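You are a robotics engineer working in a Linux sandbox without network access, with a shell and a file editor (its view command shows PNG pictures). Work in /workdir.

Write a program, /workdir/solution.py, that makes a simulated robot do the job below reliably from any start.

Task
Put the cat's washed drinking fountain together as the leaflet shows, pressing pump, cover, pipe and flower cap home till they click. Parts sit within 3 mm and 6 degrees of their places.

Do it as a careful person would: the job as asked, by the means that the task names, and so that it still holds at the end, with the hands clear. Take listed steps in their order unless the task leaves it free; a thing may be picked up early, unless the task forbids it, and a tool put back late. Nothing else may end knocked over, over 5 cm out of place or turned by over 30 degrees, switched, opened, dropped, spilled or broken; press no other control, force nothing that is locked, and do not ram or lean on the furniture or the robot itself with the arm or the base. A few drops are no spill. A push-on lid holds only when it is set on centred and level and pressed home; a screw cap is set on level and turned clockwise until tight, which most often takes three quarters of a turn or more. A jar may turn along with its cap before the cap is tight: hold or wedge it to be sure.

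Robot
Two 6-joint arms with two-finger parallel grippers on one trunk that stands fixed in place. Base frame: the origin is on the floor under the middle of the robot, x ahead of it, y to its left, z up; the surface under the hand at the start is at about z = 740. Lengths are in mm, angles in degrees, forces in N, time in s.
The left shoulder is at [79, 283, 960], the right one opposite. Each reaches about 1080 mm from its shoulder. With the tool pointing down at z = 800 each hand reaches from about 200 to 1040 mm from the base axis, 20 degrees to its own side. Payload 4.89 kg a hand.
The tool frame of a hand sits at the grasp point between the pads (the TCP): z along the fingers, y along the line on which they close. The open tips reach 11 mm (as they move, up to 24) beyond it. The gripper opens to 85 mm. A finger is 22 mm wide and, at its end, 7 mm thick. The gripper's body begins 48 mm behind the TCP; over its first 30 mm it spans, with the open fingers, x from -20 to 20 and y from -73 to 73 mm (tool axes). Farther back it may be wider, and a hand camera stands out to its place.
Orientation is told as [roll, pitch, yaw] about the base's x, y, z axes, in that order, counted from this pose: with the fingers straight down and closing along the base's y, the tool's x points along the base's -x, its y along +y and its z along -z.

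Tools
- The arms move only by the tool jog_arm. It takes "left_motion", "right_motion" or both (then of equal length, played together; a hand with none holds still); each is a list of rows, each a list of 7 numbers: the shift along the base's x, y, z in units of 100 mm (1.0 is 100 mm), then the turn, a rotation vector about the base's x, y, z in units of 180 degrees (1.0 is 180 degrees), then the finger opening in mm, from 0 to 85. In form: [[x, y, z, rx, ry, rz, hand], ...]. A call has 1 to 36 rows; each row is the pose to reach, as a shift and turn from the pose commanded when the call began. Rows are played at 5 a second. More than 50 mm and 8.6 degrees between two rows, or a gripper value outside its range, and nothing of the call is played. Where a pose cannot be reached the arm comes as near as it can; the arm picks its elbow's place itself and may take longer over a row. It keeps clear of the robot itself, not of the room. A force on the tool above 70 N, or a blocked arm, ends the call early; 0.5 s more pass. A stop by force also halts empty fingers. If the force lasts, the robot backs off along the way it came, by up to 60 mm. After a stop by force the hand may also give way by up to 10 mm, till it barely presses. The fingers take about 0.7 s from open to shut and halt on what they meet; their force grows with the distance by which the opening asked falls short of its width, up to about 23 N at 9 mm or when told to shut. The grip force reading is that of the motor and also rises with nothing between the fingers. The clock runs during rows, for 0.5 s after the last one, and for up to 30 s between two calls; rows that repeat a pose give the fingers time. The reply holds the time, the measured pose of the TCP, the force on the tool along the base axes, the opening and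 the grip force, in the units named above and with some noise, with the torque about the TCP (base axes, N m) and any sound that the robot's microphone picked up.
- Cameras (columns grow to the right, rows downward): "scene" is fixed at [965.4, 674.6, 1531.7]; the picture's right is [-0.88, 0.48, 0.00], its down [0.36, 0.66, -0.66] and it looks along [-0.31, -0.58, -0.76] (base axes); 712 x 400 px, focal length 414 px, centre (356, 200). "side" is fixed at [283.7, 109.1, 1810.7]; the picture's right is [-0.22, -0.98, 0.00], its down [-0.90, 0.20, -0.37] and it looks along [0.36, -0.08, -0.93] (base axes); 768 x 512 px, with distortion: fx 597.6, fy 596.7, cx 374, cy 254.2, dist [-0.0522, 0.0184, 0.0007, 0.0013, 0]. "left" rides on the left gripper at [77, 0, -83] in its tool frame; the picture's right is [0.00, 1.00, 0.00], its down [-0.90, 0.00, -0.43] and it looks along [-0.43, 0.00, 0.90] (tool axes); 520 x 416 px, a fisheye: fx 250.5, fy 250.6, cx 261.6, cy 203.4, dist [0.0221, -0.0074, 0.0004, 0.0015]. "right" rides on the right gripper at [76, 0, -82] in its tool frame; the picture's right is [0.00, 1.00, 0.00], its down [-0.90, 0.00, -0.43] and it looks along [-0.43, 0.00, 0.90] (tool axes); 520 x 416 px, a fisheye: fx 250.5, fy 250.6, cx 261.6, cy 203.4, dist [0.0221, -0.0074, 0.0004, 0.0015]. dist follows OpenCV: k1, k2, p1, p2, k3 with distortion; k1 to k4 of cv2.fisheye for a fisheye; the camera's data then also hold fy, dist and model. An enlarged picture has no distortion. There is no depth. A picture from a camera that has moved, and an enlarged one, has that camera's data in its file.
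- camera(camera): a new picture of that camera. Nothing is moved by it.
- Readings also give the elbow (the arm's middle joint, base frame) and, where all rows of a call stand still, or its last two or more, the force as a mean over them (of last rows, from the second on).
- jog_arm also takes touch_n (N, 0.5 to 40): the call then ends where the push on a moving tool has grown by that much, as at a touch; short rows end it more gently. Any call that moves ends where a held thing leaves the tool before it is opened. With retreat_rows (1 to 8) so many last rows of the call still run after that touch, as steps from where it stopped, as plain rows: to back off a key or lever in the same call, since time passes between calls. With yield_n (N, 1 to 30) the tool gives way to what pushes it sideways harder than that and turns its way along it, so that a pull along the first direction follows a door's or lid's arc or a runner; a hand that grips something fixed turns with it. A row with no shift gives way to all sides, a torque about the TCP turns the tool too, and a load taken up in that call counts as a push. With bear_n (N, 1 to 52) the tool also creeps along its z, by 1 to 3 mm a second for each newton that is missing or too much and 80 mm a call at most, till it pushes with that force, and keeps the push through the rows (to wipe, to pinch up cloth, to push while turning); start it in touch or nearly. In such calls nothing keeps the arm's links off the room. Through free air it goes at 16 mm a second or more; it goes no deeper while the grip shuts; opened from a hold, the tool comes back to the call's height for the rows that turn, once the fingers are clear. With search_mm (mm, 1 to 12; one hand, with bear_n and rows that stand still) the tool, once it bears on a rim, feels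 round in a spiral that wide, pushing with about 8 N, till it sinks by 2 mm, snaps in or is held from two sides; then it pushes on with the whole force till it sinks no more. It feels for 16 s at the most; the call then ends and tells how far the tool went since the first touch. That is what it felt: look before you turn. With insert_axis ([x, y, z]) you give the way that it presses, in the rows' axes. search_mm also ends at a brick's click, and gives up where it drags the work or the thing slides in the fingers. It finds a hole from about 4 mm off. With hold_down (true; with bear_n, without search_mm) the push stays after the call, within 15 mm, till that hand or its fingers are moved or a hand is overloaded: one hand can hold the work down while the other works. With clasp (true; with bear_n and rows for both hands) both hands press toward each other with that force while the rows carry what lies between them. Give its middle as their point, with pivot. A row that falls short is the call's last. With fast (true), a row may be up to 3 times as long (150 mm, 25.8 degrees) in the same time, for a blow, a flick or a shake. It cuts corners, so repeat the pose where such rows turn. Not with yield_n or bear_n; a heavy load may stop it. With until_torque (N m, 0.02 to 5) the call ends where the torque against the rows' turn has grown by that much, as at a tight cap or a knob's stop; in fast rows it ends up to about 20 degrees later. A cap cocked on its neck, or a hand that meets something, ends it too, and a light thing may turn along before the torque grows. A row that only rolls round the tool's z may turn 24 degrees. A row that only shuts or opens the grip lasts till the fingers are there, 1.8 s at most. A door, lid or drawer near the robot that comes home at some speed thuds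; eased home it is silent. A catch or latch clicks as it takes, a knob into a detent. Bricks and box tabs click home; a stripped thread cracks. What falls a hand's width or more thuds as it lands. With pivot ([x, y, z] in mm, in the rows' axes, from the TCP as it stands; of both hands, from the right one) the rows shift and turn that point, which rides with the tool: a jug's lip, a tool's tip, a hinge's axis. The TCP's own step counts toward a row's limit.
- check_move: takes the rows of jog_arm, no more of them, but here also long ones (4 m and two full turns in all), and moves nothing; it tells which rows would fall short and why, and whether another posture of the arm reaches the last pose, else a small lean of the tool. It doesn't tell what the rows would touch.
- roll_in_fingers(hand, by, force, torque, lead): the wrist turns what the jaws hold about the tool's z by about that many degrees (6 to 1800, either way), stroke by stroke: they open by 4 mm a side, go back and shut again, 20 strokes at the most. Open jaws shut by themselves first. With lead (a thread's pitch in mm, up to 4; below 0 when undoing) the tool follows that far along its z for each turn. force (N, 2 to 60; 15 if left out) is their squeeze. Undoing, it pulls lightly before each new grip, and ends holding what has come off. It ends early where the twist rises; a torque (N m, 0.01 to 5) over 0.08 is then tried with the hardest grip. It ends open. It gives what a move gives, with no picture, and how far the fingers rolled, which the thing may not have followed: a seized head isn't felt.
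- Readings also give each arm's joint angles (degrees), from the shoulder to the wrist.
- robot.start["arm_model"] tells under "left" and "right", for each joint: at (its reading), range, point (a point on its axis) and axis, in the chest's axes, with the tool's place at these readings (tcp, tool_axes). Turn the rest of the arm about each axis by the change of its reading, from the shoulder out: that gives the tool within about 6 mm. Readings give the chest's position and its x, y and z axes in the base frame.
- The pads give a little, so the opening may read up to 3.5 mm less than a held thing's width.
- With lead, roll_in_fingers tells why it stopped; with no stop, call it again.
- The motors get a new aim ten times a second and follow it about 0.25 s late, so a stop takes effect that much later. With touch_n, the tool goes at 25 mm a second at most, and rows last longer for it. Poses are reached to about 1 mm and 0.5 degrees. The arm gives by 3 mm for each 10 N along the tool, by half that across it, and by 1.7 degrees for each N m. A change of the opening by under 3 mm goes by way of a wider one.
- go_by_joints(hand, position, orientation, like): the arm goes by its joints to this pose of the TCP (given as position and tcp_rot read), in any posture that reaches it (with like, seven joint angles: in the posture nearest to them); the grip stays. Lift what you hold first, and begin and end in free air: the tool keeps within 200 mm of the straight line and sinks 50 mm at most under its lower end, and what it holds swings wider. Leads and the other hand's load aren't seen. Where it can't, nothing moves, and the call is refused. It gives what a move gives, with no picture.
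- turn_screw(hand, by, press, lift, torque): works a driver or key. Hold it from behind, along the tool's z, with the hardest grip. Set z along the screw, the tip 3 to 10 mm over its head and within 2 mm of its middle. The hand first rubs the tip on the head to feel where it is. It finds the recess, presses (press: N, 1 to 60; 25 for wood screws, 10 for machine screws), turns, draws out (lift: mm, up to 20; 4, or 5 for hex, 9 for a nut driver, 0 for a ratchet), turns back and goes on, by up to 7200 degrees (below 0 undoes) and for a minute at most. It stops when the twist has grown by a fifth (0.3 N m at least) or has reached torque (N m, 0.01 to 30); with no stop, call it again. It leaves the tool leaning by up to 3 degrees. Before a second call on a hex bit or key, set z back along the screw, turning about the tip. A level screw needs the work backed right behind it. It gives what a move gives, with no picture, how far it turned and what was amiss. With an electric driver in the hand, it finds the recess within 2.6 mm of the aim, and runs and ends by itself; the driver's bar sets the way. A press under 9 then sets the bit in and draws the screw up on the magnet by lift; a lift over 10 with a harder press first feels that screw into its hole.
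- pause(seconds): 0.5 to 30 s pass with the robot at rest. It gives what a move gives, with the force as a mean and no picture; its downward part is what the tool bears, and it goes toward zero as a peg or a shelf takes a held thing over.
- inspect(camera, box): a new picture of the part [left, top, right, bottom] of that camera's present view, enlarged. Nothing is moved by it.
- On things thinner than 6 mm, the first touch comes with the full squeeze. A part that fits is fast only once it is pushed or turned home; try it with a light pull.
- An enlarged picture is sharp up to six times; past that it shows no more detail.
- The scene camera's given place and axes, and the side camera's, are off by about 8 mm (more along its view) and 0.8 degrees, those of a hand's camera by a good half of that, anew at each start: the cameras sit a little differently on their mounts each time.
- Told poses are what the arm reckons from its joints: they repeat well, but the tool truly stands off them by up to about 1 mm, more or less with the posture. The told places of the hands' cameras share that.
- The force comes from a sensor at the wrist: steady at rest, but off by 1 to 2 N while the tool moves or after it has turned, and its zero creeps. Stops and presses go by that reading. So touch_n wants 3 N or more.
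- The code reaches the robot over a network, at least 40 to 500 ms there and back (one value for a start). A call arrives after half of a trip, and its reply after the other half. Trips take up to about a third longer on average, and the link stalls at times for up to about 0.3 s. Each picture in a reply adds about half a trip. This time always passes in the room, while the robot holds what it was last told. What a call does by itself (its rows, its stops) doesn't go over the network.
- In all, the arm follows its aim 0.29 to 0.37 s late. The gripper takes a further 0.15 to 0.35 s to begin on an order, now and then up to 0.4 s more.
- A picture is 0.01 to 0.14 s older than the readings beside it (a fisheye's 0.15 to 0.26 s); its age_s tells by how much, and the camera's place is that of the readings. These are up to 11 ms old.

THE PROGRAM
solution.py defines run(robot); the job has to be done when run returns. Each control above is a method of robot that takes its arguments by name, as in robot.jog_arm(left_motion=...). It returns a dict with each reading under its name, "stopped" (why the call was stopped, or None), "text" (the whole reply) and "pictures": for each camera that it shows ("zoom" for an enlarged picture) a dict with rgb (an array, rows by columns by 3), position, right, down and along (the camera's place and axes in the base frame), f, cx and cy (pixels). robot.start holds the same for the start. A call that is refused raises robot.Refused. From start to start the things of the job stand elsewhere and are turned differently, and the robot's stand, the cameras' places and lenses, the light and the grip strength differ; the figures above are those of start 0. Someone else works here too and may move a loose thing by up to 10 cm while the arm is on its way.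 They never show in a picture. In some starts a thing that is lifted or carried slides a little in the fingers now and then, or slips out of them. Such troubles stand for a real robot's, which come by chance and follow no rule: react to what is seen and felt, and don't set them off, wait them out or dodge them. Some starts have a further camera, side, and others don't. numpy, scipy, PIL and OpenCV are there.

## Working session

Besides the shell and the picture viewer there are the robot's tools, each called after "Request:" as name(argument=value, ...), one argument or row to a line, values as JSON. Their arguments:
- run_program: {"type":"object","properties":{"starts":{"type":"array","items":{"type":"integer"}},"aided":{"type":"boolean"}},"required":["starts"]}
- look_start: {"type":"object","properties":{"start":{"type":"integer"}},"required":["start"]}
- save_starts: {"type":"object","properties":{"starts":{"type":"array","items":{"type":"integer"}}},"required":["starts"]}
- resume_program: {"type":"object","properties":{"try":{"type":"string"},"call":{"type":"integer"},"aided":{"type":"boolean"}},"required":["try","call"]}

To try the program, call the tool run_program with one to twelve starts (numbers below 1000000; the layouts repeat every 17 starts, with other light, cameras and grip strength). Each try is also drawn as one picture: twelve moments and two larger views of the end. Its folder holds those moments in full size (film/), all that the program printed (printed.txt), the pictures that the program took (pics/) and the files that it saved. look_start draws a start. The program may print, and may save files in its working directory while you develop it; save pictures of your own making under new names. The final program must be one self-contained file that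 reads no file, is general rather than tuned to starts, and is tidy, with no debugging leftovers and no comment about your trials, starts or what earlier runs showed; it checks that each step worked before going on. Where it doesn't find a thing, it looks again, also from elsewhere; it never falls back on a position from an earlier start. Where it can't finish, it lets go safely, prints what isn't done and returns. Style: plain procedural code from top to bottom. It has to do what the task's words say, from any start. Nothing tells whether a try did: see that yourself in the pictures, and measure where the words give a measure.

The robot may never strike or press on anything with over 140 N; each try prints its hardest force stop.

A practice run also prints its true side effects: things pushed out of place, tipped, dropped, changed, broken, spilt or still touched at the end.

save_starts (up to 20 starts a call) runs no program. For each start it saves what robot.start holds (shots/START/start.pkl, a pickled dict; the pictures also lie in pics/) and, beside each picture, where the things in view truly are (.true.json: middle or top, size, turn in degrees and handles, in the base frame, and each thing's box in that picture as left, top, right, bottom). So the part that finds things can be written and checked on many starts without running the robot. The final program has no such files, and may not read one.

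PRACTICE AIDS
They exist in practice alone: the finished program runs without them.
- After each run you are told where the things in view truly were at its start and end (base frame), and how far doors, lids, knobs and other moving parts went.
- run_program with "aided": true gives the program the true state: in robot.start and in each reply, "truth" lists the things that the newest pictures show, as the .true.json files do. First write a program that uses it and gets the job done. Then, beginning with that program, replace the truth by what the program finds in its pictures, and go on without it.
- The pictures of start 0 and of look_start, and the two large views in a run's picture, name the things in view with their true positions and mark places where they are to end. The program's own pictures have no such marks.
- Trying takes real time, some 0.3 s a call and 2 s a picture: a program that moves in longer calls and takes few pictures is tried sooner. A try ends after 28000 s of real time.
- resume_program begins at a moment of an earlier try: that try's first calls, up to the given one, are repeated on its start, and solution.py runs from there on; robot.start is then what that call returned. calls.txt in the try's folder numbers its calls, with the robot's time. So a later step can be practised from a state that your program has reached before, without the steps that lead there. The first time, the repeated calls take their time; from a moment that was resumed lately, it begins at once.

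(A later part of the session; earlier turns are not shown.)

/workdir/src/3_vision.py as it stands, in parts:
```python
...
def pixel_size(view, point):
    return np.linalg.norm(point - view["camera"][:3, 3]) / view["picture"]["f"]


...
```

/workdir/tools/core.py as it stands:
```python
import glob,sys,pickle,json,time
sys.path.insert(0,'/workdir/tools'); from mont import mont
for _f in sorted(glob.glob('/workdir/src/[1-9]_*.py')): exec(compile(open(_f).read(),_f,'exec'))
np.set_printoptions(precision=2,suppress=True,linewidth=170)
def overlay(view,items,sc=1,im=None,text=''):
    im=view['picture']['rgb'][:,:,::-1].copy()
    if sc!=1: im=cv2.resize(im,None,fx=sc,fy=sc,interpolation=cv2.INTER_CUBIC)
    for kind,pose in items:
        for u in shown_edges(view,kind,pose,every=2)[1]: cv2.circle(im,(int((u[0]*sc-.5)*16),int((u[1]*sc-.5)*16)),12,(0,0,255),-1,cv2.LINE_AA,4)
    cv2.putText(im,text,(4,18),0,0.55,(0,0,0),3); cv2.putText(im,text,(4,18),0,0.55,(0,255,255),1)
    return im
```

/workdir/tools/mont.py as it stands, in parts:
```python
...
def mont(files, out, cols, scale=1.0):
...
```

Request:
run_program(
  starts=[7,13,0,11],
  aided=true,
)

```text
start 7: the program ran to its end; ended at 61 s after 58 calls; force stops 0; side effects: none; picture: runs/005_start7/film.png
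truly, at the start (base frame, mm): pump impeller middle [603.0, 36.0, 749.0], turned 65.0 degrees; foam sleeve middle [481.0, -115.0, 767.0], turned 159.0 degrees; filter tray middle [790.0, -90.0, 761.0], turned -135.0 degrees; carbon filter pod middle [689.0, -1.0, 759.0], turned -163.0 degrees; carbon filter pod middle [585.0, -76.0, 759.0], turned 152.0 degrees; carbon filter pod middle [332.0, -404.0, 759.0], turned -159.0 degrees; fountain lid middle [506.0, -378.0, 765.0], turned -135.0 degrees; leaf collar middle [912.0, 4.0, 759.0], turned -75.0 degrees; petal ring middle [404.0, -510.0, 759.0], turned 34.0 degrees; pump motor middle [841.0, 86.0, 765.0], turned -117.0 degrees; pump cover middle [231.0, -323.0, 753.0], turned -60.0 degrees; riser pipe middle [362.0, -295.0, 794.0], turned -135.0 degrees; flower cap middle [548.0, -155.0, 760.0], turned 142.0 degrees; cat fountain leaflet middle [817.0, -450.0, 873.0], turned -134.0 degrees; fountain bowl middle [648.0, -231.0, 788.0], turned -135.0 degrees; fountain parts board middle [612.0, -194.0, 754.0], turned -135.0 degrees
truly, at the end (base frame, mm): pump impeller middle [603.0, 36.0, 749.0], turned 65.0 degrees; foam sleeve middle [481.0, -115.0, 767.0], turned 159.0 degrees; filter tray middle [790.0, -90.0, 761.0], turned -135.0 degrees; carbon filter pod middle [689.0, -1.0, 759.0], turned -163.0 degrees; carbon filter pod middle [585.0, -76.0, 759.0], turned 152.0 degrees; carbon filter pod middle [332.0, -404.0, 759.0], turned -159.0 degrees; fountain lid middle [506.0, -378.0, 765.0], turned -135.0 degrees; leaf collar middle [912.0, 4.0, 759.0], turned -75.0 degrees; petal ring middle [404.0, -510.0, 759.0], turned 34.0 degrees; pump motor middle [841.0, 86.0, 765.0], turned -117.0 degrees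; pump cover middle [231.0, -323.0, 753.0], turned -60.0 degrees; riser pipe middle [362.0, -295.0, 794.0], turned -135.0 degrees; flower cap middle [548.0, -155.0, 760.0], turned 142.0 degrees
uld fall short: row 1 (row 1: the arm would meet the robot's body; short by 73.0 mm and 22.0 degrees; another posture of the arm reaches the last pose) ['stopped', 'text', 'right hand would fall short', 'truth', 'pictures']
[231, -323, 775] -90 0 0.09 right hand would fall short: row 1 (row 1: the arm would meet the robot's body; short by 73.0 mm and 30.0 degrees; another posture of the arm reaches the last pose) ['stopped', 'text', 'right hand would fall short', 'truth', 'pictures']
[231, -323, 775] 0 15 0.16 right hand would fall short: row 1 (row 1: the arm would meet the robot's body; short by 25.0 mm and 2.0 degrees; no clear posture reaches the last pose from here; it does with the tool turned by [-14 ['stopped', 'text', 'right hand would fall short', 'truth', 'pictures']
[231, -323, 775] 0 30 0.24 every row is in reach ['stopped', 'text', 'every row is in reach', 'truth', 'pictures']
[231, -323, 775] 150 30 0.24 every row is in reach ['stopped', 'text', 'every row is in reach', 'truth', 'pictures']
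[290, -330, 775] 0 0 0.15 right hand would fall short: row 1 (row 1: the arm would meet the robot's body; short by 31.0 mm and 2.0 degrees; no clear posture reaches the last pose from here; it does with the tool turned by [-15 ['stopped', 'text', 'right hand would fall short', 'truth', 'pictures']
[290, -330, 775] 90 0 0.15 right hand would fall short: row 1 (row 1: the arm would meet the robot's body; short by 31.0 mm and 11.0 degrees; no clear posture reaches the last pose from here; it does with the tool turned by [-3 ['stopped', 'text', 'right hand would fall short', 'truth', 'pictures']
[290, -330, 775] -90 0 0.15 right hand would fall short: row 1 (row 1: the arm would meet the robot's body; short by 30.0 mm and 13.0 degrees; no clear posture reaches the last pose from here; it does with the tool turned by [3. ['stopped', 'text', 'right hand would fall short', 'truth', 'pictures']
[290, -330, 775] 0 15 0.23 every row is in reach ['stopped', 'text', 'every row is in reach', 'truth', 'pictures']
[290, -330, 775] 0 30 0.31 every row is in reach ['stopped', 'text', 'every row is in reach', 'truth', 'pictures']
[290, -330, 775] 150 30 0.31 every row is in reach ['stopped', 'text', 'every row is in reach', 'truth', 'pictures']
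left 0.65 [ 645.8 -227.8  747.9]
left 0.64 [ 646.1 -232.2  747. ]
left 0.68 [ 644.4 -234.   749.6]
left 0.62 [ 650.5 -234.6  748.7]
left [ 4.58  1.49 -3.  ] [-0.23 -0.05 -0.2 ] [ 648.45 -230.65  751.99] 0.6269272495098466 52.2
60.5

start 13: the program ran to its end; ended at 76 s after 58 calls; force stops 0; side effects: none; picture: runs/005_start13/film.png
truly, at the start (base frame, mm): pump impeller middle [596.0, -94.0, 765.0], turned -46.0 degrees; foam sleeve middle [479.0, -189.0, 767.0], turned -154.0 degrees; filter tray middle [849.0, -26.0, 761.0], turned 48.0 degrees; carbon filter pod middle [996.0, 51.0, 759.0], turned -146.0 degrees; carbon filter pod middle [709.0, 25.0, 759.0], turned 72.0 degrees; carbon filter pod middle [363.0, -256.0, 759.0], turned 5.0 degrees; fountain lid middle [576.0, -308.0, 765.0], turned -135.0 degrees; leaf collar middle [862.0, 279.0, 754.0], turned 97.0 degrees; petal ring middle [423.0, -401.0, 759.0], turned -177.0 degrees; pump motor middle [915.0, 133.0, 765.0], turned -29.0 degrees; pump cover middle [591.0, 30.0, 759.0], turned -159.0 degrees; riser pipe middle [433.0, -225.0, 794.0], turned -135.0 degrees; flower cap middle [652.0, 78.0, 754.0], turned -56.0 degrees; fountain bowl middle [719.0, -161.0, 788.0], turned -135.0 degrees; fountain parts board middle [682.0, -124.0, 754.0], turned -135.0 degrees; cat fountain leaflet middle [880.0, -390.0, 873.0], turned -125.0 degrees
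truly, at the end (base frame, mm): pump impeller middle [596.0, -94.0, 765.0], turned -46.0 degrees; foam sleeve middle [479.0, -189.0, 767.0], turned -154.0 degrees; filter tray middle [849.0, -26.0, 761.0], turned 48.0 degrees; carbon filter pod middle [996.0, 51.0, 759.0], turned -146.0 degrees; carbon filter pod middle [709.0, 25.0, 759.0], turned 72.0 degrees; carbon filter pod middle [363.0, -256.0, 759.0], turned 5.0 degrees; fountain lid middle [576.0, -308.0, 765.0], turned -135.0 degrees; leaf collar middle [862.0, 279.0, 754.0], turned 97.0 degrees; petal ring middle [423.0, -401.0, 759.0], turned -177.0 degrees; pump motor middle [915.0, 133.0, 765.0], turned -29.0 degrees; pump cover middle [591.0, 30.0, 759.0], turned -159.0 degrees; riser pipe middle [433.0, -225.0, 794.0], turned -135.0 degrees; flower cap middle [652.0, 78.0, 754.0], turned -56.0 degrees
uld fall short: row 1 (row 1: the arm would meet the robot's body; short by 72.0 mm and 22.0 degrees; another posture of the arm reaches the last pose) ['stopped', 'text', 'right hand would fall short', 'truth', 'pictures']
[231, -323, 775] -90 0 0.09 right hand would fall short: row 1 (row 1: the arm would meet the robot's body; short by 72.0 mm and 29.0 degrees; another posture of the arm reaches the last pose) ['stopped', 'text', 'right hand would fall short', 'truth', 'pictures']
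[231, -323, 775] 0 15 0.16 right hand would fall short: row 1 (row 1: the arm would meet the robot's body; short by 23.0 mm and 2.0 degrees; no clear posture reaches the last pose from here; it does with the tool turned by [-14 ['stopped', 'text', 'right hand would fall short', 'truth', 'pictures']
[231, -323, 775] 0 30 0.24 every row is in reach ['stopped', 'text', 'every row is in reach', 'truth', 'pictures']
[231, -323, 775] 150 30 0.24 every row is in reach ['stopped', 'text', 'every row is in reach', 'truth', 'pictures']
[290, -330, 775] 0 0 0.15 right hand would fall short: row 1 (row 1: the arm would meet the robot's body; short by 29.0 mm and 2.0 degrees; no clear posture reaches the last pose from here; it does with the tool turned by [-15 ['stopped', 'text', 'right hand would fall short', 'truth', 'pictures']
[290, -330, 775] 90 0 0.15 right hand would fall short: row 1 (row 1: the arm would meet the robot's body; short by 29.0 mm and 10.0 degrees; no clear posture reaches the last pose from here; it does with the tool turned by [-3 ['stopped', 'text', 'right hand would fall short', 'truth', 'pictures']
[290, -330, 775] -90 0 0.15 right hand would fall short: row 1 (row 1: the arm would meet the robot's body; short by 30.0 mm and 13.0 degrees; no clear posture reaches the last pose from here; it does with the tool turned by [3. ['stopped', 'text', 'right hand would fall short', 'truth', 'pictures']
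[290, -330, 775] 0 15 0.23 every row is in reach ['stopped', 'text', 'every row is in reach', 'truth', 'pictures']
[290, -330, 775] 0 30 0.31 every row is in reach ['stopped', 'text', 'every row is in reach', 'truth', 'pictures']
[290, -330, 775] 150 30 0.31 every row is in reach ['stopped', 'text', 'every row is in reach', 'truth', 'pictures']
left 0.61 [ 718.7 -156.6  758.5]
left 0.62 [ 712.2 -160.9  756.4]
left 0.61 [ 714.4 -157.1  757.2]
left 0.56 [ 715.7 -164.6  758.3]
left [-0.23 -0.66  7.19] [-0.38  0.28 -0.38] [ 718.33 -161.29  752.  ] 0.5640356094850962 65.1
76.0

start 0: the program ran to its end; ended at 62 s after 58 calls; force stops 0; side effects: none; picture: runs/005_start0/film.png
truly, at the start (base frame, mm): pump impeller middle [651.0, 184.0, 765.0], turned 81.0 degrees; foam sleeve middle [440.0, -43.0, 767.0], turned -100.0 degrees; filter tray middle [858.0, 95.0, 761.0], turned 159.0 degrees; carbon filter pod middle [677.0, 252.0, 755.0], turned 39.0 degrees; carbon filter pod middle [839.0, 392.0, 747.0], turned -130.0 degrees; carbon filter pod middle [325.0, -157.0, 759.0], turned 143.0 degrees; fountain lid middle [541.0, -202.0, 765.0], turned -135.0 degrees; leaf collar middle [916.0, 287.0, 756.0], turned 65.0 degrees; petal ring middle [399.0, -277.0, 759.0], turned -99.0 degrees; pump motor middle [711.0, 162.0, 765.0], turned -83.0 degrees; pump cover middle [536.0, 102.0, 762.0], turned 146.0 degrees; riser pipe middle [398.0, -119.0, 794.0], turned -135.0 degrees; flower cap middle [618.0, 130.0, 760.0], turned 47.0 degrees; fountain bowl middle [684.0, -55.0, 788.0], turned -135.0 degrees; fountain parts board middle [647.0, -18.0, 754.0], turned -135.0 degrees
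truly, at the end (base frame, mm): pump impeller middle [651.0, 184.0, 765.0], turned 81.0 degrees; foam sleeve middle [440.0, -43.0, 767.0], turned -100.0 degrees; filter tray middle [858.0, 95.0, 761.0], turned 159.0 degrees; carbon filter pod middle [677.0, 252.0, 755.0], turned 39.0 degrees; carbon filter pod middle [839.0, 392.0, 747.0], turned -130.0 degrees; carbon filter pod middle [325.0, -157.0, 759.0], turned 143.0 degrees; fountain lid middle [541.0, -202.0, 765.0], turned -135.0 degrees; leaf collar middle [916.0, 287.0, 756.0], turned 65.0 degrees; petal ring middle [399.0, -277.0, 759.0], turned -99.0 degrees; pump motor middle [711.0, 162.0, 765.0], turned -83.0 degrees; pump cover middle [536.0, 102.0, 762.0], turned 146.0 degrees; riser pipe middle [398.0, -119.0, 794.0], turned -135.0 degrees; flower cap middle [618.0, 130.0, 760.0], turned 47.0 degrees
09 right hand would fall short: row 1 (row 1: the arm would meet the robot's body; short by 73.0 mm and 22.0 degrees; another posture of the arm reaches the last pose) ['stopped', 'text', 'right hand would fall short', 'truth', 'pictures']
[231, -323, 775] -90 0 0.09 right hand would fall short: row 1 (row 1: the arm would meet the robot's body; short by 72.0 mm and 30.0 degrees; another posture of the arm reaches the last pose) ['stopped', 'text', 'right hand would fall short', 'truth', 'pictures']
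[231, -323, 775] 0 15 0.16 right hand would fall short: row 1 (row 1: the arm would meet the robot's body; short by 24.0 mm and 2.0 degrees; no clear posture reaches the last pose from here; it does with the tool turned by [-14 ['stopped', 'text', 'right hand would fall short', 'truth', 'pictures']
[231, -323, 775] 0 30 0.24 every row is in reach ['stopped', 'text', 'every row is in reach', 'truth', 'pictures']
[231, -323, 775] 150 30 0.24 every row is in reach ['stopped', 'text', 'every row is in reach', 'truth', 'pictures']
[290, -330, 775] 0 0 0.15 right hand would fall short: row 1 (row 1: the arm would meet the robot's body; short by 30.0 mm and 2.0 degrees; no clear posture reaches the last pose from here; it does with the tool turned by [-15 ['stopped', 'text', 'right hand would fall short', 'truth', 'pictures']
[290, -330, 775] 90 0 0.15 right hand would fall short: row 1 (row 1: the arm would meet the robot's body; short by 30.0 mm and 11.0 degrees; no clear posture reaches the last pose from here; it does with the tool turned by [-3 ['stopped', 'text', 'right hand would fall short', 'truth', 'pictures']
[290, -330, 775] -90 0 0.15 right hand would fall short: row 1 (row 1: the arm would meet the robot's body; short by 29.0 mm and 13.0 degrees; no clear posture reaches the last pose from here; it does with the tool turned by [3. ['stopped', 'text', 'right hand would fall short', 'truth', 'pictures']
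[290, -330, 775] 0 15 0.23 every row is in reach ['stopped', 'text', 'every row is in reach', 'truth', 'pictures']
[290, -330, 775] 0 30 0.31 every row is in reach ['stopped', 'text', 'every row is in reach', 'truth', 'pictures']
[290, -330, 775] 150 30 0.31 every row is in reach ['stopped', 'text', 'every row is in reach', 'truth', 'pictures']
left 0.62 [683.3 -56.5 762.4]
left 0.64 [682.5 -59.6 762. ]
left 0.61 [684.5 -53.6 761.4]
left 0.6 [683.9 -56.  762.2]
left [-1.01 -2.74  7.92] [ 0.28  0.21 -0.  ] [683.62 -56.44 753.51] 0.5961169524654986 52.9
61.4

start 11: the program ran to its end; ended at 52 s after 58 calls; force stops 0; side effects: none; picture: runs/005_start11/film.png
truly, at the start (base frame, mm): pump impeller middle [724.0, 247.0, 765.0], turned 155.0 degrees; foam sleeve middle [472.0, -288.0, 767.0], turned -135.0 degrees; filter tray middle [920.0, 128.0, 761.0], turned 42.0 degrees; carbon filter pod middle [607.0, 181.0, 755.0], turned 38.0 degrees; carbon filter pod middle [796.0, 345.0, 759.0], turned 115.0 degrees; carbon filter pod middle [599.0, 44.0, 759.0], turned 139.0 degrees; fountain lid middle [576.0, -166.0, 765.0], turned -135.0 degrees; leaf collar middle [1017.0, 238.0, 759.0], turned 109.0 degrees; petal ring middle [399.0, -192.0, 759.0], turned -19.0 degrees; pump motor middle [840.0, 409.0, 761.0], turned 142.0 degrees; pump cover middle [539.0, 6.0, 765.0], turned 30.0 degrees; riser pipe middle [433.0, -83.0, 794.0], turned -135.0 degrees; flower cap middle [496.0, 78.0, 748.0], turned 156.0 degrees; fountain bowl middle [719.0, -19.0, 788.0], turned -135.0 degrees; fountain parts board middle [682.0, 18.0, 754.0], turned -135.0 degrees; cat fountain leaflet middle [940.0, -215.0, 873.0], turned -153.0 degrees
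truly, at the end (base frame, mm): pump impeller middle [724.0, 247.0, 765.0], turned 155.0 degrees; foam sleeve middle [472.0, -288.0, 767.0], turned -135.0 degrees; filter tray middle [920.0, 128.0, 761.0], turned 42.0 degrees; carbon filter pod middle [607.0, 181.0, 755.0], turned 38.0 degrees; carbon filter pod middle [796.0, 345.0, 759.0], turned 115.0 degrees; carbon filter pod middle [599.0, 44.0, 759.0], turned 139.0 degrees; fountain lid middle [576.0, -166.0, 765.0], turned -135.0 degrees; leaf collar middle [1017.0, 238.0, 759.0], turned 109.0 degrees; petal ring middle [399.0, -192.0, 759.0], turned -19.0 degrees; pump motor middle [840.0, 409.0, 761.0], turned 142.0 degrees; pump cover middle [539.0, 6.0, 765.0], turned 30.0 degrees; riser pipe middle [433.0, -83.0, 794.0], turned -135.0 degrees; flower cap middle [496.0, 78.0, 748.0], turned 156.0 degrees
90 0 0.09 right hand would fall short: row 1 (row 1: the arm would meet the robot's body; short by 72.0 mm and 22.0 degrees; another posture of the arm reaches the last pose) ['stopped', 'text', 'right hand would fall short', 'truth', 'pictures']
[231, -323, 775] -90 0 0.09 right hand would fall short: row 1 (row 1: the arm would meet the robot's body; short by 73.0 mm and 30.0 degrees; another posture of the arm reaches the last pose) ['stopped', 'text', 'right hand would fall short', 'truth', 'pictures']
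[231, -323, 775] 0 15 0.16 right hand would fall short: row 1 (row 1: the arm would meet the robot's body; short by 24.0 mm and 2.0 degrees; no clear posture reaches the last pose from here; it does with the tool turned by [-14 ['stopped', 'text', 'right hand would fall short', 'truth', 'pictures']
[231, -323, 775] 0 30 0.24 every row is in reach ['stopped', 'text', 'every row is in reach', 'truth', 'pictures']
[231, -323, 775] 150 30 0.24 every row is in reach ['stopped', 'text', 'every row is in reach', 'truth', 'pictures']
[290, -330, 775] 0 0 0.15 right hand would fall short: row 1 (row 1: the arm would meet the robot's body; short by 29.0 mm and 1.0 degrees; no clear posture reaches the last pose from here; it does with the tool turned by [-15 ['stopped', 'text', 'right hand would fall short', 'truth', 'pictures']
[290, -330, 775] 90 0 0.15 right hand would fall short: row 1 (row 1: the arm would meet the robot's body; short by 29.0 mm and 10.0 degrees; no clear posture reaches the last pose from here; it does with the tool turned by [-3 ['stopped', 'text', 'right hand would fall short', 'truth', 'pictures']
[290, -330, 775] -90 0 0.15 right hand would fall short: row 1 (row 1: the arm would meet the robot's body; short by 30.0 mm and 13.0 degrees; no clear posture reaches the last pose from here; it does with the tool turned by [3. ['stopped', 'text', 'right hand would fall short', 'truth', 'pictures']
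[290, -330, 775] 0 15 0.23 every row is in reach ['stopped', 'text', 'every row is in reach', 'truth', 'pictures']
[290, -330, 775] 0 30 0.31 every row is in reach ['stopped', 'text', 'every row is in reach', 'truth', 'pictures']
[290, -330, 775] 150 30 0.31 every row is in reach ['stopped', 'text', 'every row is in reach', 'truth', 'pictures']
left 0.58 [714.6 -18.5 754.7]
left 0.6 [716.6 -24.3 752. ]
left 0.58 [716.7 -23.  755.4]
left 0.6 [723.3 -23.  754.1]
left [4.47 1.09 2.08] [0.29 0.07 0.12] [719.18 -19.75 752.27] 0.5729379830296465 41.7
51.6
```

```bash
cd /workdir; ls runs; cut -c1-260 runs/005_start7/printed.txt
```

```text
002_start0
003_start0
004_start2
005_start0
005_start11
005_start13
005_start7
right 0.6 [ 647.9 -232.3  754. ]
right 0.56 [ 651.2 -233.   753.3]
right 0.63 [ 650.3 -230.8  754.4]
right 0.55 [ 651.2 -228.9  753.8]
right [ 0.92 -5.37  1.59] [-0.49  0.12  0.16] [ 649.33 -230.42  750.84] 0.5567651416494297 17.6
board 0.5338326 [ 613.33069969 -194.41836628  750.84083591] -135.0
[250, -231, 775] 0 0 0.18 right hand would fall short: row 1 (row 1: the arm would meet the robot's body; short by 9.0 mm and 1.0 degrees; no clear posture reaches the last pose from here; it does with the tool turned by [-14. ['stopped', 'text', 'right hand w
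[250, -231, 775] 90 0 0.18 right hand would fall short: row 1 (row 1: the arm would meet the robot's body; short by 7.0 mm and 3.0 degrees; no clear posture reaches the last pose from here; it does with the tool turned by [4.0, ['stopped', 'text', 'right hand 
[250, -231, 775] -90 0 0.18 right hand would fall short: row 1 (row 1: the arm would meet the robot's body; short by 8.0 mm and 2.0 degrees; no clear posture reaches the last pose from here; it does with the tool turned by [-4.0 ['stopped', 'text', 'right hand
[250, -231, 775] 0 15 0.26 every row is in reach ['stopped', 'text', 'every row is in reach', 'truth', 'pictures']
[250, -231, 775] 0 30 0.34 every row is in reach ['stopped', 'text', 'every row is in reach', 'truth', 'pictures']
[250, -231, 775] 150 30 0.34 every row is in reach ['stopped', 'text', 'every row is in reach', 'truth', 'pictures']
[231, -323, 775] 0 0 0.09 right hand would fall short: row 1 (row 1: the arm would meet the robot's body; short by 74.0 mm and 4.0 degrees; no clear posture reaches the last pose from here; it does with the tool turned by [-13 ['stopped', 'text', 'right hand w
[231, -323, 775] 90 0 0.09 right hand would fall short: row 1 (row 1: the arm would meet the robot's body; short by 73.0 mm and 22.0 degrees; another posture of the arm reaches the last pose) ['stopped', 'text', 'right hand would fall short', 'truth', 'picture
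[231, -323, 775] -90 0 0.09 right hand would fall short: row 1 (row 1: the arm would meet the robot's body; short by 73.0 mm and 30.0 degrees; another posture of the arm reaches the last pose) ['stopped', 'text', 'right hand would fall short', 'truth', 'pictur
[231, -323, 775] 0 15 0.16 right hand would fall short: row 1 (row 1: the arm would meet the robot's body; short by 25.0 mm and 2.0 degrees; no clear posture reaches the last pose from here; it does with the tool turned by [-14 ['stopped', 'text', 'right hand 
[231, -323, 775] 0 30 0.24 every row is in reach ['stopped', 'text', 'every row is in reach', 'truth', 'pictures']
[231, -323, 775] 150 30 0.24 every row is in reach ['stopped', 'text', 'every row is in reach', 'truth', 'pictures']
[290, -330, 775] 0 0 0.15 right hand would fall short: row 1 (row 1: the arm would meet the robot's body; short by 31.0 mm and 2.0 degrees; no clear posture reaches the last pose from here; it does with the tool turned by [-15 ['stopped', 'text', 'right hand w
[290, -330, 775] 90 0 0.15 right hand would fall short: row 1 (row 1: the arm would meet the robot's body; short by 31.0 mm and 11.0 degrees; no clear posture reaches the last pose from here; it does with the tool turned by [-3 ['stopped', 'text', 'right hand 
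[290, -330, 775] -90 0 0.15 right hand would fall short: row 1 (row 1: the arm would meet the robot's body; short by 30.0 mm and 13.0 degrees; no clear posture reaches the last pose from here; it does with the tool turned by [3. ['stopped', 'text', 'right hand
[290, -330, 775] 0 15 0.23 every row is in reach ['stopped', 'text', 'every row is in reach', 'truth', 'pictures']
[290, -330, 775] 0 30 0.31 every row is in reach ['stopped', 'text', 'every row is in reach', 'truth', 'pictures']
[290, -330, 775] 150 30 0.31 every row is in reach ['stopped', 'text', 'every row is in reach', 'truth', 'pictures']
left 0.65 [ 645.8 -227.8  747.9]
left 0.64 [ 646.1 -232.2  747. ]
left 0.68 [ 644.4 -234.   749.6]
left 0.62 [ 650.5 -234.6  748.7]
left [ 4.58  1.49 -3.  ] [-0.23 -0.05 -0.2 ] [ 648.45 -230.65  751.99] 0.6269272495098466 52.2
60.5
```

```bash
cd /workdir
cat > tools/t7.py <<'E'
from core import *
ims=[]
for s in (7,13,0,11):
    D=pickle.load(open(f'runs/005_start{s}/data.pkl','rb'))
    for d in D['survey']:
        if d['big']: ims.append(d['picture']['rgb'][:,:,::-1].copy())
    print([ (round(float(pixel_size(d,d['at'])),2)) for d in D['survey']])
mont(ims,'v/a.png',4,0.85)
E
python3 tools/t7.py
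```

```text
[1.59, 0.7, 0.63, 0.8, 0.73, 1.58, 0.76, 0.63, 0.83, 0.67, 1.57, 0.75, 0.62, 0.81, 0.68]
[1.57, 0.69, 0.63, 0.82, 0.74, 1.59, 0.74, 0.62, 0.78, 0.7, 1.62, 0.76, 0.62, 0.79, 0.7]
[1.5, 0.67, 0.64, 0.8, 0.74, 1.52, 0.7, 0.62, 0.81, 0.72, 1.61, 0.74, 0.63, 0.78, 0.7]
[1.57, 0.69, 0.63, 0.81, 0.74, 1.58, 0.73, 0.63, 0.78, 0.71, 1.58, 0.75, 0.63, 0.83, 0.68]
```

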